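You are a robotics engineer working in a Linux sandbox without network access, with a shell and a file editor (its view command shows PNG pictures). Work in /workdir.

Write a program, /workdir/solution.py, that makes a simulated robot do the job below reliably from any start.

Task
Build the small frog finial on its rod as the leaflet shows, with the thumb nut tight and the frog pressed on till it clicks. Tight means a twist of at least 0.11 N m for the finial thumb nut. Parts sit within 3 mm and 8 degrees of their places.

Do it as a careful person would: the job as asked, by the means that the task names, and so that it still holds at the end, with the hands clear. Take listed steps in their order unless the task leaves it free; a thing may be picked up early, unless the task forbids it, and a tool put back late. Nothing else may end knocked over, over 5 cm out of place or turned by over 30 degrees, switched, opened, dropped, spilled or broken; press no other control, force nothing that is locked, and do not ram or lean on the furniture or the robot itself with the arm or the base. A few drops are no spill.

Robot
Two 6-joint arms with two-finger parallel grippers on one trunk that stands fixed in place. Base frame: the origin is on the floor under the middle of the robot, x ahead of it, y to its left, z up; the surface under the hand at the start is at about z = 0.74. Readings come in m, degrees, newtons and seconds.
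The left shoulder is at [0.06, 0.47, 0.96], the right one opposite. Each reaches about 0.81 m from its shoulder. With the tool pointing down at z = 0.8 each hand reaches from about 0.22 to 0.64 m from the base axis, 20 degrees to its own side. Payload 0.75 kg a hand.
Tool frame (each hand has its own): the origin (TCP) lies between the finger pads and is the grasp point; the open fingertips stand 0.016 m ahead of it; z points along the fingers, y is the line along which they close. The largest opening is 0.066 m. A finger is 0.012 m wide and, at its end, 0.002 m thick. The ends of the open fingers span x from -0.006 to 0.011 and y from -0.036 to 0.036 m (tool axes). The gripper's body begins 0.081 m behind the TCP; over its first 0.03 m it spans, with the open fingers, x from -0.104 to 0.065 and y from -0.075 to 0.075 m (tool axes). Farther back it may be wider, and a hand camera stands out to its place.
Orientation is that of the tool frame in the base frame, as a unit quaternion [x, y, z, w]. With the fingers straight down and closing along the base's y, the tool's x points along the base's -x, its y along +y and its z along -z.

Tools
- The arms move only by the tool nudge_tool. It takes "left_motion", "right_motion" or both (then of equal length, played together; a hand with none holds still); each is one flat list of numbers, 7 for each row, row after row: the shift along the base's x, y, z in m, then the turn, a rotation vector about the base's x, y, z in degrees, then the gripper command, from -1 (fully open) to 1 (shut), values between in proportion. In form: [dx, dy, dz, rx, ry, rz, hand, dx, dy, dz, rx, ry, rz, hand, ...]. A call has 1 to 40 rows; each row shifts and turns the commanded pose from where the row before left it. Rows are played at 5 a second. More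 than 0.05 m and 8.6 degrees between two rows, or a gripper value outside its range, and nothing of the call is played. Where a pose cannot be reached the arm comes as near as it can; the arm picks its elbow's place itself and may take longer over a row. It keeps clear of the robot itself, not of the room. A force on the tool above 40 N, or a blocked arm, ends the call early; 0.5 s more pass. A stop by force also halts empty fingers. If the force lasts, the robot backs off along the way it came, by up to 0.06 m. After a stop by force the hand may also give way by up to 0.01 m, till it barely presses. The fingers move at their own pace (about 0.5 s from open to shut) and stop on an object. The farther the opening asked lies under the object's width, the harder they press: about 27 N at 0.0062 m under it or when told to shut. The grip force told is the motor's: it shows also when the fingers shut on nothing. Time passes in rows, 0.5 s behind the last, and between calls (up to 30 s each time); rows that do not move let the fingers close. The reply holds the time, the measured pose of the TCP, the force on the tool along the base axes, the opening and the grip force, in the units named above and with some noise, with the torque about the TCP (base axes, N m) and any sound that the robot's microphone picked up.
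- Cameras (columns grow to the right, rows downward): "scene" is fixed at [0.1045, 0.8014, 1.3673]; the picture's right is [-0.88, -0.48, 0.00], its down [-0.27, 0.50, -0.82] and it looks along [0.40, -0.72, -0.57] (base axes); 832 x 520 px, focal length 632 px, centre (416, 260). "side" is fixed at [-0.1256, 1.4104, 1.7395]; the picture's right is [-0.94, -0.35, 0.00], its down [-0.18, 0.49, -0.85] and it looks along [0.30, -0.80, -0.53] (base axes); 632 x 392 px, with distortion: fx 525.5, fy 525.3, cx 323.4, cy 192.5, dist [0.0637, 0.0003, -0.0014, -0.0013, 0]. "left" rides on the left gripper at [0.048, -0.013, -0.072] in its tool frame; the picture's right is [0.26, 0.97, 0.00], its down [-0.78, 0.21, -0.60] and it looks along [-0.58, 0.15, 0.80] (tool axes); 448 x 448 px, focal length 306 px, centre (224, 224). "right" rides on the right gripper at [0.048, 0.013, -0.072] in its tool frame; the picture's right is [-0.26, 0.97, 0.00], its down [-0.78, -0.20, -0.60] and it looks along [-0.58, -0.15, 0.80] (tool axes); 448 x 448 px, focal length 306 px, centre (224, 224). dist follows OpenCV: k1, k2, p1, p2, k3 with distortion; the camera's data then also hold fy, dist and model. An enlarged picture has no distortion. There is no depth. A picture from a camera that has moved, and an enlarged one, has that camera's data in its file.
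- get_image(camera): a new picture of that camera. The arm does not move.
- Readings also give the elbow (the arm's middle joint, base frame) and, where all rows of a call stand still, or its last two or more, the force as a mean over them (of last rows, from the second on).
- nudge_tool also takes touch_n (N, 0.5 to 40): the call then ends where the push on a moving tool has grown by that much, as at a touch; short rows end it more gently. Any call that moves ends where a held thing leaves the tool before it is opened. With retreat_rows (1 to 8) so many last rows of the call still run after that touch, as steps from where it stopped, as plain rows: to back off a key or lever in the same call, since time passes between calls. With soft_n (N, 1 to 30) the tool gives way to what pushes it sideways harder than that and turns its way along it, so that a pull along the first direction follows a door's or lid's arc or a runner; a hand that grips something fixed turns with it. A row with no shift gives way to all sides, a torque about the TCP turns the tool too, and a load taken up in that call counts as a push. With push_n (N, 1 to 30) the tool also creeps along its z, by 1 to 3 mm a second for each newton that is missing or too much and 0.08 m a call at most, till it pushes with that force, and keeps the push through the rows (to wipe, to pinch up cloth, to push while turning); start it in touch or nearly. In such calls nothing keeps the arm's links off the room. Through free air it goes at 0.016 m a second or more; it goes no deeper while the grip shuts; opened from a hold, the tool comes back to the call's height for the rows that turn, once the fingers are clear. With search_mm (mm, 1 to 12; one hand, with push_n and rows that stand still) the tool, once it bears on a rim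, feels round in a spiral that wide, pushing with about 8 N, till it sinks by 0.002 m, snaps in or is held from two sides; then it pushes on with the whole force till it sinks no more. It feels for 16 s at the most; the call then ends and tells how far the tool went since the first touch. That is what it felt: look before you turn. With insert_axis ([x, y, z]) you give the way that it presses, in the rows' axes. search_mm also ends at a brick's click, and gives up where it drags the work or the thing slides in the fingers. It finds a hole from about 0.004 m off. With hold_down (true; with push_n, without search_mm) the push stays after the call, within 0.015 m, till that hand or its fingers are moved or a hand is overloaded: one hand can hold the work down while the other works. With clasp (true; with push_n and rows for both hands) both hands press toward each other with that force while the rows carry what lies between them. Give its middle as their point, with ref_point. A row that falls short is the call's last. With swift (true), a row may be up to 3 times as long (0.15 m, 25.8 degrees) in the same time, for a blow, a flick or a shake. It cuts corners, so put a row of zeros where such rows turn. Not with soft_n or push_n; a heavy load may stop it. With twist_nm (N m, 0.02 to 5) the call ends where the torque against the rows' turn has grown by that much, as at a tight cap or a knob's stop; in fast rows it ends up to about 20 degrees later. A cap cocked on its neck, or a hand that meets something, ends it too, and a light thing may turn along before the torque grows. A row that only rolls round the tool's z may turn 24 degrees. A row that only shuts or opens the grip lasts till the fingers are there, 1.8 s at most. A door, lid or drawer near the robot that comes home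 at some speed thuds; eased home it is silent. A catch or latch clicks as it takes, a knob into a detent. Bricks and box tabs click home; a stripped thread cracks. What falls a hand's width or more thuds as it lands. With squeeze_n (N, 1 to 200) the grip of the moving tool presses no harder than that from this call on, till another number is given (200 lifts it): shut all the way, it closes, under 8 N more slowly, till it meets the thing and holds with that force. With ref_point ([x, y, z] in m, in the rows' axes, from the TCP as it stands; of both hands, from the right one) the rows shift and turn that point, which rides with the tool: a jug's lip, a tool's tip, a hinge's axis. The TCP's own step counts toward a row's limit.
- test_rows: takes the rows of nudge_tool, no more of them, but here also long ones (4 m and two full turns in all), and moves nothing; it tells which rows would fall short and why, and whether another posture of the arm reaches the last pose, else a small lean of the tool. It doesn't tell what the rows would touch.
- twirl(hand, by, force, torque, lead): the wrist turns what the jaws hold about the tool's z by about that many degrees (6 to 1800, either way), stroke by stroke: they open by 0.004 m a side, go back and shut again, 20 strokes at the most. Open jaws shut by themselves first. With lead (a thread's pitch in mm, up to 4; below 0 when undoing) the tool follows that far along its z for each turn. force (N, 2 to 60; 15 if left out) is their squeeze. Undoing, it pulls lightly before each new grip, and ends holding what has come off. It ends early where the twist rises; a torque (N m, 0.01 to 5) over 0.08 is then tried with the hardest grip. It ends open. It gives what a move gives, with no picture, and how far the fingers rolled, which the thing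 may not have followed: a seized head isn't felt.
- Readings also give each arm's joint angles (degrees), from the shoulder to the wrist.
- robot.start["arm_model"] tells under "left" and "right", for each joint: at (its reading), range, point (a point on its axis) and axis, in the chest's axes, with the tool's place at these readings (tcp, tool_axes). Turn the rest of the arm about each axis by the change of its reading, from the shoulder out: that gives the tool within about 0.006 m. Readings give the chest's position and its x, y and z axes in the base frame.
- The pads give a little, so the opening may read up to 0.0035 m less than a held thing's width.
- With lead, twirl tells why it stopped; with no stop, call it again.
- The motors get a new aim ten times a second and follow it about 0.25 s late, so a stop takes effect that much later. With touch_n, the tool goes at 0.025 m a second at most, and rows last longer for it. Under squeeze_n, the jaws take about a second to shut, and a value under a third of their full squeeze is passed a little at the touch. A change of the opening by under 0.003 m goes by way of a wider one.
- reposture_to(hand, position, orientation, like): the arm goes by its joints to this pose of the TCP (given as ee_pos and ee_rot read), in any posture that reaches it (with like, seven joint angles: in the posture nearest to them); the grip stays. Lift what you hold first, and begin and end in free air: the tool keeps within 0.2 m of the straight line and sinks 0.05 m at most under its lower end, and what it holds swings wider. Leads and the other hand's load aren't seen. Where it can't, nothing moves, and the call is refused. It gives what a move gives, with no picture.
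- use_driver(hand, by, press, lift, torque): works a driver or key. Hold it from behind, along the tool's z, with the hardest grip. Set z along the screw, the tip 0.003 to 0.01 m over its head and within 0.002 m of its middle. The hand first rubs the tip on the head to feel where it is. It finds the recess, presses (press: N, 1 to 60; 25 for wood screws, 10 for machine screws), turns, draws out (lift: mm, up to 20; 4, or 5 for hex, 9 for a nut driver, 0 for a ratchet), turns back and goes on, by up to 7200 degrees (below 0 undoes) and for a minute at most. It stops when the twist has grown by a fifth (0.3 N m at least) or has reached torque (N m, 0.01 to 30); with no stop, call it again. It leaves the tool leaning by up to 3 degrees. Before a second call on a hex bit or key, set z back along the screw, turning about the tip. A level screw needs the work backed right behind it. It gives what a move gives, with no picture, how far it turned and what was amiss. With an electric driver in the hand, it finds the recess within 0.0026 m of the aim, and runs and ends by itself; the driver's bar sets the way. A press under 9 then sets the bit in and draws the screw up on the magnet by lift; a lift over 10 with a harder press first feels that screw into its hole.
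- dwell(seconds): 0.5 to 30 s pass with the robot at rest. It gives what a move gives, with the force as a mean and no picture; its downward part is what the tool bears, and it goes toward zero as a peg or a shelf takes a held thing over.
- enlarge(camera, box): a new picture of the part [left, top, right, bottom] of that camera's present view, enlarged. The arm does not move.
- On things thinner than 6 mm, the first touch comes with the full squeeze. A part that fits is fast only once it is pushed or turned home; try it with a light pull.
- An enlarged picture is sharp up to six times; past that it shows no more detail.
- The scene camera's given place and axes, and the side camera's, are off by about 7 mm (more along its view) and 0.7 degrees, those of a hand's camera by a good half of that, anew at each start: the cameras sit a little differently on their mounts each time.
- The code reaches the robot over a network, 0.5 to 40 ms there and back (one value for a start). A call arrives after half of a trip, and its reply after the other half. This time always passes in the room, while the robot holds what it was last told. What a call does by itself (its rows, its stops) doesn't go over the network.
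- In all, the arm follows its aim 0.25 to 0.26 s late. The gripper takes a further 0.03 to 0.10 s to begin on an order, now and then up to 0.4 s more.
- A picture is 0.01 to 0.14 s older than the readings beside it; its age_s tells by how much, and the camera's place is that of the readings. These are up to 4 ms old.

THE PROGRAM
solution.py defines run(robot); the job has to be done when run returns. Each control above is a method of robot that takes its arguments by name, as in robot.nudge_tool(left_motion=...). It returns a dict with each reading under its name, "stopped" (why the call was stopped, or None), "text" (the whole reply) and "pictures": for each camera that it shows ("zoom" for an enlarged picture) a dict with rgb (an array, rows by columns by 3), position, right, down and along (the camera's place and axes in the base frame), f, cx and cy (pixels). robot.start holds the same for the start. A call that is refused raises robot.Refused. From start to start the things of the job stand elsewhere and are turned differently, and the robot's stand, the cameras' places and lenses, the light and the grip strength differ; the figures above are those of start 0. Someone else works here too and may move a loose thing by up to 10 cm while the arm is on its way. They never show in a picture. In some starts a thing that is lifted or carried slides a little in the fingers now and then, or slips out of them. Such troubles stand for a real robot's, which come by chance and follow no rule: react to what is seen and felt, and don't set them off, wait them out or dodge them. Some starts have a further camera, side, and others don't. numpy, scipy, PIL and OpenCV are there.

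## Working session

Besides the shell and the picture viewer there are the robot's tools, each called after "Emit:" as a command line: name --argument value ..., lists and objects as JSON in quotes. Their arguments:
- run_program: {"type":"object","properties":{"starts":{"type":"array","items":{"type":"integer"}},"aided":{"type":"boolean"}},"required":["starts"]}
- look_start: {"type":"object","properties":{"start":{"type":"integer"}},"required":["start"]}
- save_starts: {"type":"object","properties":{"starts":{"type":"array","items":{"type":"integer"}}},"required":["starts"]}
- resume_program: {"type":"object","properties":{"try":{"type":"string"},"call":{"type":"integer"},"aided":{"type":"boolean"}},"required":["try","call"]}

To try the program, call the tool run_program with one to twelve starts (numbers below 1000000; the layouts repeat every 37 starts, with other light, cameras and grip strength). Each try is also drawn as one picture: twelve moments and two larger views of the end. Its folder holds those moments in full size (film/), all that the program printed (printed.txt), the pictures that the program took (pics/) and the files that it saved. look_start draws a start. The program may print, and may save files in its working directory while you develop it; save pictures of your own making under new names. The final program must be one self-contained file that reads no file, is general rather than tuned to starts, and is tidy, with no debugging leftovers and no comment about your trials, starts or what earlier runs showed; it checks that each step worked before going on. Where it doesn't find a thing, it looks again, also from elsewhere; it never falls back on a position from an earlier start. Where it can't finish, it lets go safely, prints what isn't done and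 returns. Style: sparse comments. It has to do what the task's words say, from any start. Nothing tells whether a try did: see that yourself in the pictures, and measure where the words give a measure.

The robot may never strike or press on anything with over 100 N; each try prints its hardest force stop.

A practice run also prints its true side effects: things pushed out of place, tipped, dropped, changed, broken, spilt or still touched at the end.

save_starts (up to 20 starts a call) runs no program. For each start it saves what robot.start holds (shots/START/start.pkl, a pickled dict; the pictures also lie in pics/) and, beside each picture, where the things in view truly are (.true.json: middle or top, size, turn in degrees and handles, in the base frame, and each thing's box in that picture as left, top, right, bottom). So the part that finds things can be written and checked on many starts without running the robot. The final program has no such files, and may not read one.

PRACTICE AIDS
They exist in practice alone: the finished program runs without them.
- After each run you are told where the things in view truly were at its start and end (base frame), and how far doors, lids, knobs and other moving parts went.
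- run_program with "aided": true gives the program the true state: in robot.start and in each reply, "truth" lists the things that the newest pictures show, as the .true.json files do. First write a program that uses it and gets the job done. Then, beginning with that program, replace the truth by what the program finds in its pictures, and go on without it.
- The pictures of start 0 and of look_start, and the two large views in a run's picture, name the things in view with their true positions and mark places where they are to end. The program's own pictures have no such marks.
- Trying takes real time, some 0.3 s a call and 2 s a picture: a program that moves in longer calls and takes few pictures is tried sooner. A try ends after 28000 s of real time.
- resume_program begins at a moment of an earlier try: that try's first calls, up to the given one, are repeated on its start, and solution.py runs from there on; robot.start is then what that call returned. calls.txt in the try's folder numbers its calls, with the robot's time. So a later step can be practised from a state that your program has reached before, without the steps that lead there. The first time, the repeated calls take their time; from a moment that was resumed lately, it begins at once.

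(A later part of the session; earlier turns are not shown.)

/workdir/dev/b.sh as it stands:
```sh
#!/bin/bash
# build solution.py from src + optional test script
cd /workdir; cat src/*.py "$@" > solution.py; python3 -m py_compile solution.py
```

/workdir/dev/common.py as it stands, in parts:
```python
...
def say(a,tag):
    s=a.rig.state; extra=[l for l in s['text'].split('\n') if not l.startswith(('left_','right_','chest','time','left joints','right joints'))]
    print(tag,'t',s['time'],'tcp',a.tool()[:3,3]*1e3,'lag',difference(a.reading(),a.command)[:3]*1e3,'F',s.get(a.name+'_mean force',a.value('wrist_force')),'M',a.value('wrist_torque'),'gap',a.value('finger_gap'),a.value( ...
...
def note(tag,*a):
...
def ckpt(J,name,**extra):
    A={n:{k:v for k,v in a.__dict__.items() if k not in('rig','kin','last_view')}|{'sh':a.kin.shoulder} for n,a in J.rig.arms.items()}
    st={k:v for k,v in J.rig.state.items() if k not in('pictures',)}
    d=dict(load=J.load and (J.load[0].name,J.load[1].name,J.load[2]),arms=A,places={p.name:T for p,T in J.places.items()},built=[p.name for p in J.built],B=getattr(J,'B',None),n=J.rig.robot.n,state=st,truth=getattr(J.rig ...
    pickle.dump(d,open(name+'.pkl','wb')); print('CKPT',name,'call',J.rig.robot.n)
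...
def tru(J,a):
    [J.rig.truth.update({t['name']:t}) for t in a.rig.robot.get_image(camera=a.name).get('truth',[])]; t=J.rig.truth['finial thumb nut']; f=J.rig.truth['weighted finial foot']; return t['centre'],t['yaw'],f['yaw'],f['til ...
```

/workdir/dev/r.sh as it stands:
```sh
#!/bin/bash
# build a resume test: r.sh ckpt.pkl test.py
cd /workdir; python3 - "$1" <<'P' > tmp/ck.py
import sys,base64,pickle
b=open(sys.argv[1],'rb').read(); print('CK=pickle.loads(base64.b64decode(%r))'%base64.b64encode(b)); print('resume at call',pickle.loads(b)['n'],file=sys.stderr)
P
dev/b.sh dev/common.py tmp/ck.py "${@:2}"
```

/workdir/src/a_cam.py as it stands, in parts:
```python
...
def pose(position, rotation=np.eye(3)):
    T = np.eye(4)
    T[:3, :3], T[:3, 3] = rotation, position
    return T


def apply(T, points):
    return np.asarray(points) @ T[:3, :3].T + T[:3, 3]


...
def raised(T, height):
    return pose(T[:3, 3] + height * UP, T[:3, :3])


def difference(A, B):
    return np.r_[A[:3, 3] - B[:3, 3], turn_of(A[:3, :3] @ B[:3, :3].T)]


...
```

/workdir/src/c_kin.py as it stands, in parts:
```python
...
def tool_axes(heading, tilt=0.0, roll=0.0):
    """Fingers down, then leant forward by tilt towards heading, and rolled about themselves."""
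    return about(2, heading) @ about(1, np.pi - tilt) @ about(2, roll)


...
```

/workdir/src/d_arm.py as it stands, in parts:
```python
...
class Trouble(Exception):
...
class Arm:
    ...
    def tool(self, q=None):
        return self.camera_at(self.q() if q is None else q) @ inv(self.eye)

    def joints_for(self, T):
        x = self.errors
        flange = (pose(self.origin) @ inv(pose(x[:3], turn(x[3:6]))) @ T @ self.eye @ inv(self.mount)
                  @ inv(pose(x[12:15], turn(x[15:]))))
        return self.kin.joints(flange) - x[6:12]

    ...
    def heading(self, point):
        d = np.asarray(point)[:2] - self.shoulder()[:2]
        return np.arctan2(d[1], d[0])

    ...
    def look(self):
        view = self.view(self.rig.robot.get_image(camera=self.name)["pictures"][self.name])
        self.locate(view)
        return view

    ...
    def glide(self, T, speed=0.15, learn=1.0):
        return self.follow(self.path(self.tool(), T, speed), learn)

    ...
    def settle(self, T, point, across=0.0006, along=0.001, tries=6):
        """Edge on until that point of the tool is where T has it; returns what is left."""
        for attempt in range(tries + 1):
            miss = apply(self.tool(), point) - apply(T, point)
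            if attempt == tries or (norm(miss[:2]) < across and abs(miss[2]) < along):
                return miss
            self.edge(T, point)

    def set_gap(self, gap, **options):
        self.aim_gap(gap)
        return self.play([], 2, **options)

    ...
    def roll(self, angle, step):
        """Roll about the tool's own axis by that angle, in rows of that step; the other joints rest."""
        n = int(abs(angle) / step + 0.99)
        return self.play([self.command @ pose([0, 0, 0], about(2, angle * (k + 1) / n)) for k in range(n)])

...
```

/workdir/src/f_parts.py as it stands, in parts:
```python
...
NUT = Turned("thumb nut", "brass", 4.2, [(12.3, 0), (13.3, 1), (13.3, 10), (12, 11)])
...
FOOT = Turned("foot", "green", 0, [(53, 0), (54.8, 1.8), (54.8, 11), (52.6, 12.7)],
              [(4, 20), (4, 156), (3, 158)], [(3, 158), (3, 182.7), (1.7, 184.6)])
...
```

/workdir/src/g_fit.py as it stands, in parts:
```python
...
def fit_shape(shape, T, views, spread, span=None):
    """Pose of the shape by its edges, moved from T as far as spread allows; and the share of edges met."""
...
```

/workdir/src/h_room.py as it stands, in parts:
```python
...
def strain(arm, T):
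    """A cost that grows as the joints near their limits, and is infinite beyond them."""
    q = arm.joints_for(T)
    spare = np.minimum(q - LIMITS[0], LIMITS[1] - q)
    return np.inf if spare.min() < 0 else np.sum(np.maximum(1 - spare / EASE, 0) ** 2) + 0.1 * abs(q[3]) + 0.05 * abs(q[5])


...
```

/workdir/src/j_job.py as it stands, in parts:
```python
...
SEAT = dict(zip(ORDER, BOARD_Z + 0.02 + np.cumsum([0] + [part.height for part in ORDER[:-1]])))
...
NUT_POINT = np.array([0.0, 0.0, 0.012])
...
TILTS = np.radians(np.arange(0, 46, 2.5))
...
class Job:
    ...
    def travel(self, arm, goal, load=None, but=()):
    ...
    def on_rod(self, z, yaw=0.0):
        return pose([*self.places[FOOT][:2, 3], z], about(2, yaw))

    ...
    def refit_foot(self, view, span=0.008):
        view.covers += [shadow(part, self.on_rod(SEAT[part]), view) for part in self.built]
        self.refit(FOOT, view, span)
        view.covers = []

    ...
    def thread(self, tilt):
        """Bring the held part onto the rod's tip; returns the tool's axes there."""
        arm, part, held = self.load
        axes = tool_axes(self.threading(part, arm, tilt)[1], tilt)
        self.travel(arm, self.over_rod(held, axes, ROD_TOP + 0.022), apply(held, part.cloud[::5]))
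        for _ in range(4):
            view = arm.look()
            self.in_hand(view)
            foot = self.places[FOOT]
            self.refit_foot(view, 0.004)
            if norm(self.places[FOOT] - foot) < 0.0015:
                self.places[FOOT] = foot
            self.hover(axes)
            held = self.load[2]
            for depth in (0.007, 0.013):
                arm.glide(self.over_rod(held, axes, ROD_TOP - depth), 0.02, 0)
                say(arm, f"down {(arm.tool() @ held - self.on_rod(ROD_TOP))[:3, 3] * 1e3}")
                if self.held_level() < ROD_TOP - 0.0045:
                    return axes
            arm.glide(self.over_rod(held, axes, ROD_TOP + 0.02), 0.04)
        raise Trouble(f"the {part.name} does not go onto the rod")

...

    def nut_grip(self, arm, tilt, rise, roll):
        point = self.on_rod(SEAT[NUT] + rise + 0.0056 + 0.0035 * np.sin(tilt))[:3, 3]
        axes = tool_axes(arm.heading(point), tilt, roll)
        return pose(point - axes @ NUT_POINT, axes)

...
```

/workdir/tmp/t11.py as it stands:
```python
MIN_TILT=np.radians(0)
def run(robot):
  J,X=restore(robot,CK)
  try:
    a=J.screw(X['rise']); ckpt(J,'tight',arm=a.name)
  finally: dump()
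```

```bash
cd /workdir; cat > tmp/lg2.py <<'E'
import pickle,sys,numpy as np
np.set_printoptions(suppress=True,linewidth=200,precision=1)
L=pickle.load(open(sys.argv[1],'rb'))
a,b=int(sys.argv[2]),int(sys.argv[3])
for i,(n,way,c,q,ja,k,g) in list(enumerate(L))[a:b]:
    print(i,n[0],k,way.astype(int),'q',np.degrees(q),'cmd-q',np.degrees(c-q),'ja',np.array(ja)[[1,3]],round(g,1))
E
python3 tmp/lg2.py runs/027_start8/log.pkl -32 1000
```

```text
148 r 2 [-1  1  1 -1 -1  1] q [44.2 44.5 56.4 -2.7 44.1  4.5] cmd-q [ 0.2  1.1 -1.1 -1.3  0.3  1.3] ja [44.7 56.2] 1.0
149 r 0 [-1  1  1 -1 -1  1] q [44.3 44.9 56.5 -2.9 43.6  5. ] cmd-q [ 0.2  0.7 -1.3 -1.1  0.8  0.8] ja [45.1 56.2] -0.5
150 r 5 [-1 -1 -1  1  1  1] q [44.3 43.4 49.7 -2.8 52.7  4.7] cmd-q [ 0.3 -1.9 -1.7 -1.   0.6  0.9] ja [43.5 49.7] -0.5
151 r 6 [ 1 -1  1  1  1  1] q [46.7 33.2 59.9 -2.2 74.4  7.4] cmd-q [ 0.5 -1.5 -0.6 -0.7  0.4  0.5] ja [33.3 59.8] -1.0
152 r 19 [-1 -1  1  1  1 -1] q [  4.9 -17.2 106.2  -1.5  89.2   3.9] cmd-q [ 0.8 -0.8  0.7 -0.6 -0.1  0.7] ja [-17.1 106.1] -1.0
153 l 42 [-1  1 -1  1  1 -1] q [ -57.9   31.6   98.6   16.7   80.5 -153.5] cmd-q [ 0.4  0.9 -0.8 -0.6 -0.8 -0. ] ja [31.7 98.6] -1.0
154 l 6 [ 1  1 -1 -1 -1 -1] q [ -57.7   38.1   96.9   15.2   74.7 -155.8] cmd-q [ 0.8  0.7 -0.6 -1.1 -1.5  0.3] ja [38.2 96.8] -0.3
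155 l 3 [ 1  1 -1 -1 -1 -1] q [ -57.4   39.1   96.7   14.9   73.1 -155.9] cmd-q [ 0.6  0.7 -0.4 -1.  -1.6  0.4] ja [39.2 96.8] -0.3
156 l 3 [ 1  0  1 -1 -1 -1] q [ -57.4   39.1   97.    14.7   71.6 -155.9] cmd-q [ 0.6 -0.4  0.4 -0.8 -1.6  0.4] ja [39.2 97.1] -0.3
157 l 2 [ 1  0  1 -1 -1 -1] q [ -57.4   39.    97.5   14.7   71.3 -156. ] cmd-q [ 0.7 -0.3  0.1 -0.9 -1.3  0.6] ja [39.2 97.5] -0.3
158 l 0 [ 1  0  1 -1 -1 -1] q [ -57.3   39.    97.6   14.7   71.3 -155.6] cmd-q [ 0.6 -0.3  0.1 -0.9 -1.3  0.2] ja [39.1 97.5] 1.0
159 l 6 [-1 -1 -1 -1  1  1] q [ -57.4   31.4   97.    14.5   80.3 -153. ] cmd-q [ 0.5 -1.5 -0.6 -1.  -0.8  0.5] ja [31.6 96.9] 1.0
160 l 42 [ 1 -1  1 -1 -1  1] q [-44.1  10.2 106.4  -5.9  60.7   2.2] cmd-q [-0.5 -0.9  0.2  1.  -0.8 -0.9] ja [ 10.3 106.3] 1.0
161 l 18 [-1  1 -1  1  1 -1] q [-44.4  46.8  41.6  -4.5  58.4   1.3] cmd-q [-0.5  0.1 -0.7  1.6 -0.1 -1.7] ja [47.  41.3] 1.0
162 l 3 [ 1  1 -1  1  1 -1] q [-44.3  50.2  32.6  -3.8  62.6  -0.1] cmd-q [-0.2 -0.1 -0.4  1.4 -0.1 -0.9] ja [50.5 31.9] 1.0
163 l 4 [ 1  1  1 -1 -1  1] q [-44.2  51.   35.4  -4.2  60.1   0.8] cmd-q [-0.1 -1.1 -0.   0.9 -0.3 -0.8] ja [51.1 35.4] 1.0
164 l 4 [ 1  0 -1 -1  1  1] q [-44.1  50.5  32.6  -4.4  62.5   0.5] cmd-q [-0.2 -1.7  0.8  1.2 -0.9 -0.7] ja [50.7 32.4] 1.0
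165 l 5 [ 1  0  1 -1 -1  1] q [-44.   50.7  35.8  -4.6  59.9   0.8] cmd-q [-0.2 -2.1 -0.4  1.3  0.1 -0.7] ja [51.1 35.3] 1.0
166 l 4 [-1  0 -1 -1  1  1] q [-44.1  50.7  34.   -4.6  61.6   1. ] cmd-q [-0.4 -1.9  0.1  1.1 -0.6 -0.8] ja [50.8 33.8] 1.0
167 l 6 [-1 -1  1 -1 -1  1] q [-44.1  49.7  37.7  -4.7  58.    1. ] cmd-q [-0.4 -2.9  0.9  1.2 -1.1 -0.9] ja [49.8 37.7] 1.0
168 l 5 [-1  1  1 -1 -1  1] q [-44.1  49.2  39.1  -4.8  56.2   1.1] cmd-q [-0.4 -0.2  0.8  1.2 -0.5 -1. ] ja [49.4 38.8] 1.0
169 l 4 [ 1  1 -1 -1  1  1] q [-44.1  49.7  32.5  -4.9  62.8   1. ] cmd-q [-0.2  0.3 -1.1  1.3  0.3 -1. ] ja [49.9 32.2] 1.0
170 l 5 [ 1 -1  1 -1 -1  1] q [-43.9  45.4  46.5  -5.6  49.2   1.7] cmd-q [-0.2 -2.9  0.8  1.5 -0.9 -1.5] ja [45.5 46.3] 1.0
171 l 2 [ 1  0 -1 -1  1  1] q [-43.9  45.3  47.   -5.4  49.7   1.2] cmd-q [-0.2 -1.7 -0.4  1.3 -0.  -1.3] ja [45.5 46.8] 1.0
172 l 3 [ 1  0 -1 -1  1  1] q [-43.9  45.3  46.2  -5.4  50.4   1.1] cmd-q [-0.3 -1.8 -0.   1.4 -0.5 -1.2] ja [45.4 46.2] 1.0
173 l 2 [-1  0 -1 -1 -1  1] q [-43.9  45.3  46.   -5.3  50.1   1. ] cmd-q [-0.5 -1.7  0.2  1.3 -0.5 -1. ] ja [45.4 45.8] 1.0
174 l 2 [-1  0  1 -1 -1  1] q [-43.9  45.2  46.1  -5.3  50.    1.2] cmd-q [-0.5 -1.7  0.6  1.4 -0.4 -1.2] ja [45.4 45.9] 1.0
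175 l 6 [-1 -1  1 -1 -1  1] q [-44.   43.8  52.2  -5.5  43.7   1.4] cmd-q [-0.4 -2.7  0.4  1.4 -0.5 -1.2] ja [43.8 52.2] 1.0
176 l 5 [-1  1  1 -1 -1  1] q [-44.   44.   54.3  -5.9  41.1   2.2] cmd-q [-0.4  0.   0.5  1.8 -0.8 -1.9] ja [44.2 54.1] 1.0
177 l 0 [-1  1  1 -1 -1  1] q [-43.9  44.   54.7  -6.5  40.7   2.5] cmd-q [-0.5  0.   0.1  2.4 -0.5 -2.2] ja [44.2 54.4] -0.3
178 l 3 [ 1 -1 -1  1  1  1] q [-43.9  42.8  50.5  -6.4  46.5   2.6] cmd-q [-0.2 -2.6 -0.   1.6 -0.6 -1.6] ja [43.  50.1] -0.3
179 l 6 [-1 -1  1  1  1 -1] q [-46.8  29.8  65.8  -2.9  64.3  -2.7] cmd-q [-0.5 -2.1  0.6  1.3 -0.2 -1.1] ja [30.  65.5] -1.0
```

```bash
cd /workdir; python3 - <<'E'
p='src/j_job.py'; s=open(p).read()
s=s.replace('''            self.refit_foot(view, 0.004)
            if norm(self.places[FOOT] - foot) < 0.0015:
                self.places[FOOT] = foot
''','''            self.refit_foot(view, 0.004)
            self.places[FOOT] = foot
''')
open(p,'w').write(s)
E
dev/r.sh runs/027_start2/nut.pkl tmp/t11.py
```

```text
resume at call 223
```

Emit:
resume_program --try "027_start2" --call 223 --aided true

```text
start 2: the program crashed; ended at 556 s after 179 calls; force stops 0; side effects: none; picture: runs/028_start2/film.png
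truly, at the start (base frame, m): weighted finial foot middle [0.408, -0.09, 0.841], turned 176.0 degrees; plinth disc middle [0.469, -0.284, 0.755], turned -108.0 degrees; waisted spool middle [0.656, 0.126, 0.764], turned -136.0 degrees; bead ring middle [0.525, 0.238, 0.754], turned -98.0 degrees; flared cup middle [0.531, -0.041, 0.757], turned -100.0 degrees; finial ball middle [0.614, -0.051, 0.774], turned -145.0 degrees; neck collar middle [0.463, -0.2, 0.756], turned -87.0 degrees; lily pad middle [0.402, 0.066, 0.753], turned 13.0 degrees; finial thumb nut middle [0.527, -0.21, 0.754], turned 78.0 degrees; little frog middle [0.566, -0.318, 0.768], turned 125.0 degrees; finial project board middle [0.515, -0.032, 0.744], turned -90.0 degrees
truly, at the end (base frame, m): weighted finial foot middle [0.41, -0.083, 0.841], turned 167.0 degrees; plinth disc middle [0.411, -0.083, 0.775], turned -79.0 degrees; waisted spool middle [0.411, -0.082, 0.796], turned -179.0 degrees; bead ring middle [0.411, -0.083, 0.816], turned -97.0 degrees; flared cup middle [0.411, -0.083, 0.829], turned -92.0 degrees; finial ball middle [0.411, -0.082, 0.862], turned -165.0 degrees; neck collar middle [0.411, -0.082, 0.894], turned -42.0 degrees; lily pad middle [0.403, 0.066, 0.753], turned 13.0 degrees; finial thumb nut middle [0.41, -0.083, 0.906], turned 69.0 degrees; little frog middle [0.566, -0.318, 0.768], turned 125.0 degrees; finial project board middle [0.515, -0.032, 0.744], turned -90.0 degrees; finial leaflet middle [0.819, -0.035, 0.873], turned -92.0 degrees
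258 9.8 None []
stroke 2209 [-0.07 -0.33  0.11] 0.009 ([0.409, -0.088, 0.906], 80.0, 176.0, 0, -32.0) t 546.4 tcp [-107.42  -60.1   917.15] lag [-5.23 -2.28 -6.57] F [-0.2, -0.7, 2.5] M [-0.17, 0.18, 0.02] gap 0.026 10.3 None []
stroke 2220 [-0.07 -0.33  0.11] 0.133 ([0.409, -0.088, 0.906], 80.0, 175.0, 0, -32.0) t 547.3 tcp [-107.58  -58.22  916.83] lag [-5.33 -0.68 -6.87] F [-0.6, 0.0, 1.7] M [-0.06, 0.11, 0.14] gap 0.0265 11.8 None []
stroke 2231 [-0.07 -0.33  0.11] 0.095 ([0.41, -0.087, 0.907], 78.0, 175.0, 1, -33.0) t 548.2 tcp [-108.23  -57.53  917.08] lag [-6.03 -0.28 -6.67] F [-4.1, -1.7, 1.6] M [0.02, 0.09, 0.1] gap 0.0257 9.3 None []
stroke 2242 [-0.07 -0.33  0.11] 0.031 ([0.408, -0.086, 0.906], 76.0, 173.0, 0, -36.0) t 549.2 tcp [-109.48  -55.36  916.81] lag [-7.33  1.62 -6.97] F [-1.1, 2.0, 0.4] M [0.0, 0.17, 0.04] gap 0.0258 10.4 None []
stroke 2253 [-0.07 -0.33  0.11] 0.117 ([0.408, -0.086, 0.906], 76.0, 173.0, 0, -36.0) t 550.1 tcp [-109.66  -54.83  916.73] lag [-7.63  1.92 -7.07] F [-2.7, -0.4, -0.1] M [0.0, 0.06, 0.12] gap 0.0258 11.2 None []
stroke 2264 [-0.07 -0.33  0.11] 0.117 ([0.408, -0.086, 0.906], 75.0, 172.0, 0, -36.0) t 551.0 tcp [-110.89  -54.03  916.67] lag [-9.03  2.52 -7.17] F [-4.5, -0.6, 1.0] M [0.03, 0.06, 0.12] gap 0.0258 9.6 None []
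stroke 2275 [-0.07 -0.33  0.11] 0.106 ([0.409, -0.085, 0.907], 73.0, 171.0, 0, -38.0) t 552.0 tcp [-111.9   -52.14  916.82] lag [-10.23   4.22  -7.07] F [-2.2, 3.4, 1.8] M [-0.08, 0.1, 0.11] gap 0.0255 9.9 None []
stroke 2286 [-0.07 -0.33  0.11] 0.051 ([0.412, -0.085, 0.907], 69.0, 167.0, 1, -42.0) t 553.4 tcp [-111.57  -50.85  917.35] lag [-10.13   5.32  -6.57] F [-1.2, 4.7, 0.2] M [0.02, 0.16, 0.06] gap 0.0233 10.2 None []
nut [19 fix [ 0.  -0.1  0.2]] 0.3238 [ 0.53 -0.68 -1.59  0.   -0.   -0.  ]
Traceback (most recent call last):
  File "solution.py", line 1205, in run
    a=J.screw(X['rise']); ckpt(J,'tight',arm=a.name)
  File "solution.py", line 1055, in screw
    rise, seen = self.see_nut(arm, rise - 0.0002 * (turned - seen)), turned
                 ~~~~~~~~~~~~^^^^^^^^^^^^^^^^^^^^^^^^^^^^^^^^^^^^^^
  File "solution.py", line 1037, in see_nut
    raise Trouble("the thumb nut is not seen between the fingers")
<run_path>.Trouble: the thumb nut is not seen between the fingers
```

```bash
cd /workdir; cut -c1-235 runs/028_start2/printed.txt | sed 's/ None \[\]//; s/ t [0-9.]* tcp/ tcp/' | head -90
```

```text
screw right [ 0.   60.46] [46.5  34.1  65.09  2.64 80.27 -2.64]
nut [0 fix [-0.1 -0.2 -0.5]] 0.7077 [-0.18 -0.53  7.47  0.   -0.    0.  ]
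stroke 0 [-0.06  0.16  0.74] 0.038  tcp [-104.59  -56.76  926.18] lag [-2.61 -1.72 -7.89] F [-1.4, -0.8, 4.2] M [-0.08, 0.1, 0.04] gap 0.026 9.9
nut [1 fix [-0.1  0.2  0.1]] 0.7051 [-0.02 -0.46  7.34  0.   -0.   -0.  ]
stroke 121 [-0.34  0.15  0.59] 0.045  tcp [-106.22  -57.34  923.71] lag [-3.14 -0.56 -6.21] F [0.0, 0.8, -0.7] M [-0.08, -0.04, 0.04] gap 0.0256 9.9
nut [2 fix [-0.4  0.2  0.3]] 0.6481 [ 0.04 -0.01  7.06 -0.    0.    0.  ]
stroke 242 [-0.18 -0.87 -0.81] 0.011  tcp [-106.97  -57.17  921.57] lag [-4.07 -0.21 -7.83] F [0.1, 0.8, -0.2] M [-0.04, 0.02, 0.01] gap 0.0256 10.2
nut [3 fix [ 0.2 -0.2 -0.1]] 0.6296 [-0.1   0.04  6.77 -0.   -0.    0.  ]
stroke 363 [0.41 0.26 1.17] -0.001  tcp [-105.98  -56.95  925.73] lag [-3.87 -0.83 -6.16] F [-1.2, -0.5, -0.2] M [0.04, 0.03, 0.0] gap 0.0255 9.6
nut [4 fix [0.2 0.2 0.2]] 0.6902 [0.06 0.11 6.46 0.   0.   0.  ]
stroke 484 [ 0.67  0.28 -0.39] 0.011  tcp [-105.78  -57.16  923.97] lag [-3.59 -0.39 -5.29] F [-1.5, -1.4, 0.7] M [-0.05, -0.01, 0.01] gap 0.0256 9.6
nut [5 fix [-0.  -0.1 -0.3]] 0.6999 [ 0.08  0.05  5.87 -0.   -0.   -0.  ]
stroke 605 [-0.36 -0.22  0.61] -0.002  tcp [-106.08  -57.01  923.98] lag [-3.22 -0.13 -4.97] F [-0.6, 0.6, -0.5] M [0.01, 0.03, 0.0] gap 0.0257 9.8
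nut [6 fix [-0.2  0.4  0.2]] 0.6747 [ 0.08  0.01  5.17 -0.    0.    0.  ]
stroke 726 [ 0.18 -0.21  0.26] 0.032  tcp [-106.14  -57.49  919.71] lag [-1.74 -1.71 -6.59] F [0.9, -1.4, -0.4] M [-0.06, 0.01, 0.03] gap 0.0259 9.7
nut [7 fix [ 0.2 -0.1  0.2]] 0.6703 [ 0.05  0.1   4.63  0.    0.   -0.  ]
stroke 846 [ 0.72  0.23 -0.16] 0.000  tcp [-105.63  -56.76  922.56] lag [-3.   -1.94 -5.96] F [-2.2, -4.9, 0.7] M [0.04, -0.03, 0.0] gap 0.0258 10.5
nut [8 fix [-0.   0.   0.2]] 0.6318 [ 0.01  0.13  4.47 -0.    0.   -0.  ]
stroke 967 [-0.72  0.56  1.28] 0.011  tcp [-104.25  -56.77  923.23] lag [-2.61 -0.9  -5.3 ] F [-1.4, -2.3, 3.2] M [-0.08, 0.03, 0.01] gap 0.0262 9.8
nut [9 fix [0.1 0.2 0.1]] 0.6251 [ 0.08 -0.1   3.96  0.    0.   -0.  ]
stroke 1088 [ 0.48  0.05 -0.56] 0.004  tcp [-106.16  -57.14  920.79] lag [-2.67 -1.35 -5.03] F [-0.2, -0.3, -1.0] M [0.0, -0.1, 0.0] gap 0.0258 9.7
nut [10 fix [ 0.3 -0.1 -0. ]] 0.6502 [-0.07  0.19  3.85 -0.   -0.    0.  ]
stroke 1209 [-0.79 -0.18  0.48] 0.001  tcp [-106.22  -57.06  921.13] lag [-3.42 -0.12 -4.98] F [0.7, 0.9, 2.1] M [-0.11, 0.09, 0.0] gap 0.0258 9.9
nut [11 fix [-0.2 -0.2 -0.1]] 0.6485 [ 0.12 -0.04  3.29  0.    0.    0.  ]
stroke 1330 [-0.41 -0.61 -1.44] -0.021  tcp [-106.37  -56.49  920.13] lag [-2.66 -1.68 -7.1 ] F [-0.4, -1.0, -0.4] M [0.07, 0.03, -0.02] gap 0.0258 10.0
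nut [12 fix [ 0.1  0.1 -0. ]] 0.6426 [-0.12  0.06  2.99  0.   -0.   -0.  ]
stroke 1451 [-0.44  0.31  0.12] -0.023  tcp [-105.25  -56.67  920.88] lag [-3.59 -0.47 -4.97] F [-3.3, -2.9, -0.2] M [0.13, 0.02, -0.02] gap 0.0258 9.9
nut [13 fix [ 0.2 -0.1 -0. ]] 0.6671 [0.04 0.13 2.46 0.   0.   0.  ]
stroke 1572 [ 0.59 -0.34  0.66] 0.059  tcp [-105.76  -56.85  919.03] lag [-3.96 -0.61 -6.34] F [0.2, -0.1, 0.1] M [-0.06, 0.06, 0.06] gap 0.0256 10.2
nut [14 fix [-0.2  0.2 -0. ]] 0.6454 [ 0.22 -0.05  1.84  0.    0.   -0.  ]
stroke 1693 [0.28 0.42 1.04] 0.050  tcp [-105.5   -56.74  917.91] lag [-2.18 -1.67 -6.52] F [1.7, 1.4, 6.4] M [-0.2, 0.15, 0.05] gap 0.0258 10.2
nut [15 fix [ 0.  -0.3 -0.2]] 0.629 [-0.13 -0.02  1.73  0.   -0.    0.  ]
stroke 1814 [ 0.12 -0.47  0.31] 0.029  tcp [-105.37  -56.76  919.69] lag [-4.38 -0.58 -7.71] F [-3.1, -2.8, 1.2] M [-0.08, 0.07, 0.03] gap 0.0258 10.1
nut [16 fix [ 0.1 -0.1 -0.3]] 0.6553 [ 0.02  0.05  1.27  0.   -0.    0.  ]
stroke 1935 [ 0.1  -0.4  -0.41] 0.028  tcp [-104.89  -55.95  919.17] lag [-3.05 -3.05 -9.58] F [-0.2, -2.3, 0.2] M [0.04, 0.07, 0.03] gap 0.0258 10.1
nut [17 fix [ 0.1 -0.1  0.1]] 0.639 [ 0.13 -0.04  1.11  0.   -0.   -0.  ]
stroke 2056 [-0.29  0.05 -1.11] 0.018 ([0.409, -0.089, 0.907], -158.0, 176.0, 0, -29.0) tcp [-106.04  -58.15  918.2 ] lag [-3.92 -0.11 -6.72] F [2.0, 2.8, 0.8] M [-0.05, 0.02, 0.02] gap 0.0259 10.2
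stroke 2067 [-0.29  0.05 -1.11] -0.006 ([0.409, -0.089, 0.907], -169.0, 176.0, 0, -29.0) tcp [-106.07  -57.81  918.13] lag [-3.82 -0.01 -6.82] F [1.1, 1.0, 1.3] M [0.01, 0.14, 0.0] gap 0.0259 9.7
stroke 2078 [-0.29  0.05 -1.11] 0.042 ([0.409, -0.089, 0.907], -180.0, 176.0, 0, -29.0) tcp [-106.09  -57.47  917.72] lag [-3.72  0.09 -7.22] F [0.5, 1.4, 2.8] M [-0.14, 0.14, 0.05] gap 0.0259 10.4
stroke 2089 [-0.29  0.05 -1.11] 0.033 ([0.409, -0.089, 0.907], 169.0, 176.0, 0, -29.0) tcp [-106.05  -57.23  917.72] lag [-3.62  0.09 -7.22] F [0.8, 1.6, 4.5] M [-0.14, 0.13, 0.04] gap 0.0259 10.2
stroke 2100 [-0.29  0.05 -1.11] 0.011 ([0.409, -0.089, 0.907], 158.0, 176.0, 0, -29.0) tcp [-106.14  -56.95  917.67] lag [-3.72  0.09 -7.32] F [-0.5, 2.3, 0.9] M [0.03, 0.23, 0.02] gap 0.0259 9.9
stroke 2111 [-0.29  0.05 -1.11] 0.013 ([0.409, -0.089, 0.906], 147.0, 176.0, 0, -29.0) tcp [-106.    -56.77  917.47] lag [-3.62 -0.01 -7.52] F [1.7, 2.0, 4.6] M [-0.1, 0.15, 0.02] gap 0.0259 9.4
stroke 2122 [-0.29  0.05 -1.11] 0.025 ([0.409, -0.089, 0.906], 136.0, 176.0, 0, -29.0) tcp [-105.9   -56.51  917.41] lag [-3.62 -0.01 -7.62] F [2.1, 1.7, 4.4] M [-0.12, 0.13, 0.03] gap 0.0259 9.4
stroke 2133 [-0.29  0.05 -1.11] 0.035 ([0.409, -0.089, 0.906], 125.0, 176.0, 0, -29.0) tcp [-105.84  -56.37  917.38] lag [-3.72 -0.11 -7.72] F [1.9, 2.7, 1.3] M [0.11, 0.12, 0.04] gap 0.0259 9.8
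stroke 2144 [-0.29  0.05 -1.11] 0.049 ([0.409, -0.089, 0.906], 115.0, 176.0, 0, -29.0) tcp [-105.66  -56.67  917.6 ] lag [-3.72 -0.61 -7.52] F [1.0, 1.2, 0.8] M [0.14, 0.0, 0.05] gap 0.0259 9.8
stroke 2155 [-0.29  0.05 -1.11] 0.111 ([0.409, -0.089, 0.906], 104.0, 176.0, 0, -29.0) tcp [-105.52  -56.59  917.66] lag [-3.82 -0.71 -7.52] F [-1.1, -1.3, 0.4] M [0.15, -0.08, 0.11] gap 0.0259 9.9
stroke 2166 [-0.29  0.05 -1.11] 0.159 ([0.409, -0.089, 0.906], 94.0, 176.0, 0, -30.0) tcp [-105.37  -56.46  917.72] lag [-3.92 -0.71 -7.52] F [1.5, 1.4, -0.4] M [-0.12, 0.09, 0.16] gap 0.0259 9.7
nut [18 fix [-0.  -0.  -0.1]] 0.6523 [ 0.07  0.09  0.38 -0.   -0.   -0.  ]
stroke 2177 [-0.07 -0.33  0.11] 0.171 ([0.409, -0.089, 0.906], 85.0, 176.0, 0, -30.0) tcp [-105.6   -58.49  918.89] lag [-3.73  0.02 -4.77] F [1.4, 1.5, 4.4] M [-0.18, 0.13, 0.18] gap 0.0257 9.9
stroke 2188 [-0.07 -0.33  0.11] 0.159 ([0.409, -0.089, 0.906], 82.0, 176.0, 0, -31.0) tcp [-105.85  -59.58  918.  ] lag [-3.83 -1.28 -5.67] F [1.3, 1.3, 6.1] M [-0.14, 0.18, 0.17] gap 0.0264 11.7
stroke 2198 [-0.07 -0.33  0.11] 0.130 ([0.41, -0.088, 0.907], 81.0, 176.0, 0, -31.0) tcp [-106.53  -60.85  917.83] lag [-4.43 -2.78 -5.87] F [-1.7, -1.9, 3.7] M [-0.08, 0.17, 0.14] gap 0.0258 9.8
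stroke 2209 [-0.07 -0.33  0.11] 0.009 ([0.409, -0.088, 0.906], 80.0, 176.0, 0, -32.0) tcp [-107.42  -60.1   917.15] lag [-5.23 -2.28 -6.57] F [-0.2, -0.7, 2.5] M [-0.17, 0.18, 0.02] gap 0.026 10.3
stroke 2220 [-0.07 -0.33  0.11] 0.133 ([0.409, -0.088, 0.906], 80.0, 175.0, 0, -32.0) tcp [-107.58  -58.22  916.83] lag [-5.33 -0.68 -6.87] F [-0.6, 0.0, 1.7] M [-0.06, 0.11, 0.14] gap 0.0265 11.8
stroke 2231 [-0.07 -0.33  0.11] 0.095 ([0.41, -0.087, 0.907], 78.0, 175.0, 1, -33.0) tcp [-108.23  -57.53  917.08] lag [-6.03 -0.28 -6.67] F [-4.1, -1.7, 1.6] M [0.02, 0.09, 0.1] gap 0.0257 9.3
stroke 2242 [-0.07 -0.33  0.11] 0.031 ([0.408, -0.086, 0.906], 76.0, 173.0, 0, -36.0) tcp [-109.48  -55.36  916.81] lag [-7.33  1.62 -6.97] F [-1.1, 2.0, 0.4] M [0.0, 0.17, 0.04] gap 0.0258 10.4
stroke 2253 [-0.07 -0.33  0.11] 0.117 ([0.408, -0.086, 0.906], 76.0, 173.0, 0, -36.0) tcp [-109.66  -54.83  916.73] lag [-7.63  1.92 -7.07] F [-2.7, -0.4, -0.1] M [0.0, 0.06, 0.12] gap 0.0258 11.2
stroke 2264 [-0.07 -0.33  0.11] 0.117 ([0.408, -0.086, 0.906], 75.0, 172.0, 0, -36.0) tcp [-110.89  -54.03  916.67] lag [-9.03  2.52 -7.17] F [-4.5, -0.6, 1.0] M [0.03, 0.06, 0.12] gap 0.0258 9.6
stroke 2275 [-0.07 -0.33  0.11] 0.106 ([0.409, -0.085, 0.907], 73.0, 171.0, 0, -38.0) tcp [-111.9   -52.14  916.82] lag [-10.23   4.22  -7.07] F [-2.2, 3.4, 1.8] M [-0.08, 0.1, 0.11] gap 0.0255 9.9
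stroke 2286 [-0.07 -0.33  0.11] 0.051 ([0.412, -0.085, 0.907], 69.0, 167.0, 1, -42.0) tcp [-111.57  -50.85  917.35] lag [-10.13   5.32  -6.57] F [-1.2, 4.7, 0.2] M [0.02, 0.16, 0.06] gap 0.0233 10.2
nut [19 fix [ 0.  -0.1  0.2]] 0.3238 [ 0.53 -0.68 -1.59  0.   -0.   -0.  ]
Traceback (most recent call last):
  File "solution.py", line 1205, in run
    a=J.screw(X['rise']); ckpt(J,'tight',arm=a.name)
  File "solution.py", line 1055, in screw
    rise, seen = self.see_nut(arm, rise - 0.0002 * (turned - seen)), turned
                 ~~~~~~~~~~~~^^^^^^^^^^^^^^^^^^^^^^^^^^^^^^^^^^^^^^
  File "solution.py", line 1037, in see_nut
    raise Trouble("the thumb nut is not seen between the fingers")
<run_path>.Trouble: the thumb nut is not seen between the fingers
```

```bash
cd /workdir; python3 - <<'E'
p='src/j_job.py'; s=open(p).read()
a=s.index("    def nut_grip(")
s=s[:a]+'''    def nut_grip(self, arm, tilt, rise, roll, point=NUT_POINT):
        middle = self.on_rod(SEAT[NUT] + rise + 0.0056 + 0.0035 * np.sin(tilt))[:3, 3]
        axes = tool_axes(arm.heading(middle), tilt, roll)
        return pose(middle - axes @ point, axes)

    def see_nut(self, arm, rise):
        view = arm.look()
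        T, share = fit_shape(NUT, self.on_rod(SEAT[NUT] + rise), [view], [0.001, 0.001, 0.0005, 0, 0, 0], [0.004, 0.004, 0.001])
        note("nut", view, NUT, T, share, difference(T, self.on_rod(SEAT[NUT])) * 1e3)
        if share < 0.35:
            raise Trouble("the thumb nut is not seen between the fingers")
        self.places[FOOT][:2, 3] = T[:2, 3]
        return T[2, 3] - SEAT[NUT]

    def run_down(self, arm, tilt, rise):
        """Spin the nut nearly home by rolling the wrist, in strokes as short as the hand's tilt demands."""
        sweep = np.arcsin(0.174 / max(np.sin(tilt), 0.2))
        self.travel(arm, raised(self.nut_grip(arm, tilt, rise, -sweep), 0.035))
        arm.set_gap(0.036)
        arm.glide(raised(self.nut_grip(arm, tilt, rise, -sweep), 0.01), 0.04)
        for stroke in range(int(35 / sweep)):
            if stroke % int(1.2 / sweep) == 0:
                rise = self.see_nut(arm, rise)
            if rise - 2 * sweep * LEAD < 0.0006:
                return rise
            miss = arm.settle(self.nut_grip(arm, tilt, rise, -sweep), NUT_POINT, across=0.001, along=0.0016, tries=5)
            arm.set_gap(0, squeeze_n=12)
            arm.roll(2 * sweep, 0.35)
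            twist = arm.twist()
            say(arm, f"stroke {stroke} {miss * 1e3} {twist:.3f}")
            arm.set_gap(0.036)
            arm.roll(-2 * sweep, 0.4)
            rise -= 2 * sweep * LEAD
            if twist > 0.11 and rise < 0.002:
                return rise
        raise Trouble("the thumb nut does not run down its thread")

    def tighten(self, arm, tilt):
        """Turn on in small steps with the full grip until the twist is well over the one asked."""
        sweep, twists = np.arcsin(0.11 / max(np.sin(tilt), 0.3)), [0.0]
        point = NUT_POINT + [0.002, 0, 0]
        arm.glide(self.nut_grip(arm, tilt, 0, -sweep, point), 0.03)
        for stroke in range(int(5 / sweep)):
            rise = self.see_nut(arm, 0.0005)
            miss = arm.settle(self.nut_grip(arm, tilt, 0, -sweep, point), point, across=0.0008, along=0.0013)
            arm.set_gap(0, squeeze_n=200)
            gripped, steps = apply(arm.tool(), point), int(2 * sweep / 0.09 + 0.5)
            for step in range(steps):
                arm.roll(2 * sweep / steps, 0.1)
                twists.append(arm.twist())
                say(arm, f"step {stroke} {step} {miss * 1e3} {twists[-1]:.3f} {tru(self, arm)}")
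                if np.mean(twists[-2:]) > TIGHT:
                    arm.set_gap(0.036)
                    return
                if norm((apply(arm.tool(), point) - gripped)[:2]) > 0.0025:
                    break
            arm.set_gap(0.036)
            arm.roll(-2 * sweep * (step + 1) / steps, 0.4)
        raise Trouble("the thumb nut does not get tight")

    def screw(self, rise):
        _, k, tilt = min((3 * tilt + strain(arm, self.nut_grip(arm, tilt, rise, 0)), k, tilt)
                         for (k, arm), tilt in itertools.product(enumerate(self.arms), TILTS))
        arm, tilt = self.arms[k], max(tilt, MIN_TILT)
        note("screw", arm.name, np.degrees(tilt), np.degrees(arm.joints_for(self.nut_grip(arm, tilt, rise, 0))))
        self.run_down(arm, tilt, rise)
        ckpt(self, "down", arm=arm.name, tilt=tilt)
        self.tighten(arm, tilt)
        self.see_nut(arm, 0)
        return arm


MIN_TILT, TIGHT, LEAD = 0.0, 0.21, 0.00125 / (2 * np.pi)
'''
open(p,'w').write(s)
E
dev/r.sh runs/027_start8/nut.pkl tmp/t11.py
```

```text
resume at call 243
```

Emit:
resume_program --try "027_start8" --call 243 --aided true

```text
start 8: the program ran to its end; ended at 878 s after 412 calls; force stops 0; side effects: none; picture: runs/029_start8/film.png
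truly, at the start (base frame, m): weighted finial foot middle [0.54, -0.017, 0.841], turned -106.0 degrees; plinth disc middle [0.344, -0.016, 0.755], turned -41.0 degrees; waisted spool middle [0.445, 0.097, 0.764], turned 154.0 degrees; bead ring middle [0.52, 0.299, 0.754], turned -79.0 degrees; flared cup middle [0.318, -0.133, 0.757], turned -1.0 degrees; finial ball middle [0.539, 0.205, 0.774], turned 15.0 degrees; neck collar middle [0.607, -0.207, 0.756], turned 26.0 degrees; lily pad middle [0.373, 0.311, 0.753], turned 103.0 degrees; finial thumb nut middle [0.3, 0.207, 0.754], turned -41.0 degrees; little frog middle [0.459, -0.206, 0.768], turned 37.0 degrees; finial project board middle [0.459, -0.011, 0.744], turned -91.0 degrees
truly, at the end (base frame, m): weighted finial foot middle [0.542, -0.016, 0.841], turned -106.0 degrees; plinth disc middle [0.542, -0.016, 0.775], turned -27.0 degrees; waisted spool middle [0.542, -0.016, 0.796], turned 142.0 degrees; bead ring middle [0.542, -0.016, 0.816], turned 0.0 degrees; flared cup middle [0.542, -0.016, 0.829], turned -161.0 degrees; finial ball middle [0.542, -0.016, 0.862], turned -33.0 degrees; neck collar middle [0.542, -0.015, 0.894], turned 38.0 degrees; lily pad middle [0.374, 0.312, 0.753], turned 103.0 degrees; finial thumb nut middle [0.542, -0.016, 0.907], turned -68.0 degrees; little frog middle [0.46, -0.205, 0.768], turned 37.0 degrees; finial project board middle [0.46, -0.011, 0.744], turned -91.0 degrees; finial leaflet middle [0.778, -0.019, 0.873], turned -93.0 degrees
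 -7.39 924.41] lag [-1.32 -1.94 -9.05] F [2.0, 2.2, 5.7] M [-0.25, 0.02, 0.08] gap 0.0261 12.5 None []
nut [19 NOFIX [-1.   1.1 -1.2]] 0.7022 [ 0.23  0.29  2.54  0.   -0.    0.  ]
stroke 57 [ 0.14 -0.65 -0.42] 0.083 t 817.4 tcp [ 77.89  -7.04 918.  ] lag [ -1.81  -1.15 -14.44] F [3.9, 4.4, 4.8] M [-0.18, 0.0, 0.02] gap 0.027 11.4 None []
stroke 58 [-0.36 -0.56  0.73] 0.098 t 823.0 tcp [ 78.89  -7.13 920.59] lag [  0.21  -3.98 -14.02] F [4.3, 3.5, 5.5] M [-0.23, 0.01, 0.02] gap 0.0268 11.8 None []
stroke 59 [-0.82 -0.55 -0.79] 0.094 t 829.7 tcp [ 78.81  -7.33 919.83] lag [ -1.48  -2.17 -15.11] F [2.6, 3.6, 5.6] M [-0.19, 0.03, 0.04] gap 0.0271 11.7 None []
nut [20 NOFIX [ 0.1 -0.3 -2.8]] 0.717 [ 0.37  0.49  3.49  0.   -0.    0.  ]
stroke 60 [-0.29 -0.64  0.7 ] 0.111 t 839.0 tcp [ 78.6   -7.44 922.52] lag [ -1.75  -2.38 -14.63] F [0.4, 2.0, 3.4] M [-0.22, 0.04, 0.05] gap 0.0263 11.7 None []
stroke 61 [-1.03 -0.19 -2.2 ] 0.134 t 849.7 tcp [ 79.12  -6.94 920.16] lag [ -1.87  -1.92 -15.89] F [1.0, 1.7, 1.4] M [-0.23, -0.05, 0.04] gap 0.0267 11.9 None []
stroke 62 [0.91 0.3  1.58] 0.148 t 859.8 tcp [ 78.93  -6.89 917.54] lag [ -1.79  -1.74 -13.07] F [3.1, 3.3, 2.4] M [-0.22, -0.13, 0.03] gap 0.0276 13.3 None []
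nut [21 NOFIX [-1.1  0.9 -0.2]] 0.7239 [-0.56 -1.07  1.36 -0.    0.   -0.  ]
stroke 63 [-0.13  0.41 -1.41] 0.141 t 865.7 tcp [ 78.13  -7.38 917.46] lag [ -1.78  -1.35 -12.14] F [1.9, 3.1, 4.5] M [-0.24, -0.09, 0.03] gap 0.0269 11.5 None []
CKPT down call 640
nut [22 fix [ 0.8 -0.4  0.3]] 0.7481 [ 0.27  0.57  0.75  0.    0.   -0.  ]
step 0 0 [ 0.22  0.64 -0.04] 0.019 ([0.542, -0.016, 0.907], -54.0, -106.0, 0, 38.0) t 873.6 tcp [ 79.27  -5.73 919.51] lag [ -0.44  -3.32 -13.63] F [2.7, 2.3, 1.0] M [-0.08, 0.12, 0.03] gap 0.0259 26.3 None []
step 0 1 [ 0.22  0.64 -0.04] 0.106 ([0.542, -0.016, 0.907], -59.0, -106.0, 0, 38.0) t 874.4 tcp [ 79.37  -5.98 919.41] lag [ -0.34  -3.62 -13.73] F [0.4, 0.4, -0.5] M [-0.12, -0.09, 0.04] gap 0.0251 26.4 None []
step 0 2 [ 0.22  0.64 -0.04] 0.218 ([0.542, -0.016, 0.907], -63.0, -106.0, 0, 38.0) t 875.4 tcp [ 79.57  -6.04 918.91] lag [ -0.14  -3.72 -14.23] F [3.0, 3.4, 3.4] M [-0.33, -0.15, 0.06] gap 0.0254 26.4 None []
step 0 3 [ 0.22  0.64 -0.04] 0.207 ([0.542, -0.016, 0.907], -68.0, -106.0, 0, 38.0) t 876.2 tcp [ 79.58  -6.49 919.02] lag [ -0.14  -4.22 -14.13] F [-0.8, -0.2, 0.2] M [-0.3, -0.41, -0.03] gap 0.0254 25.8 None []
nut [23 fix [-0.2  0.2 -0.1]] 0.7267 [ 0.14  0.55  0.67  0.   -0.   -0.  ]
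CKPT tight call 655
```

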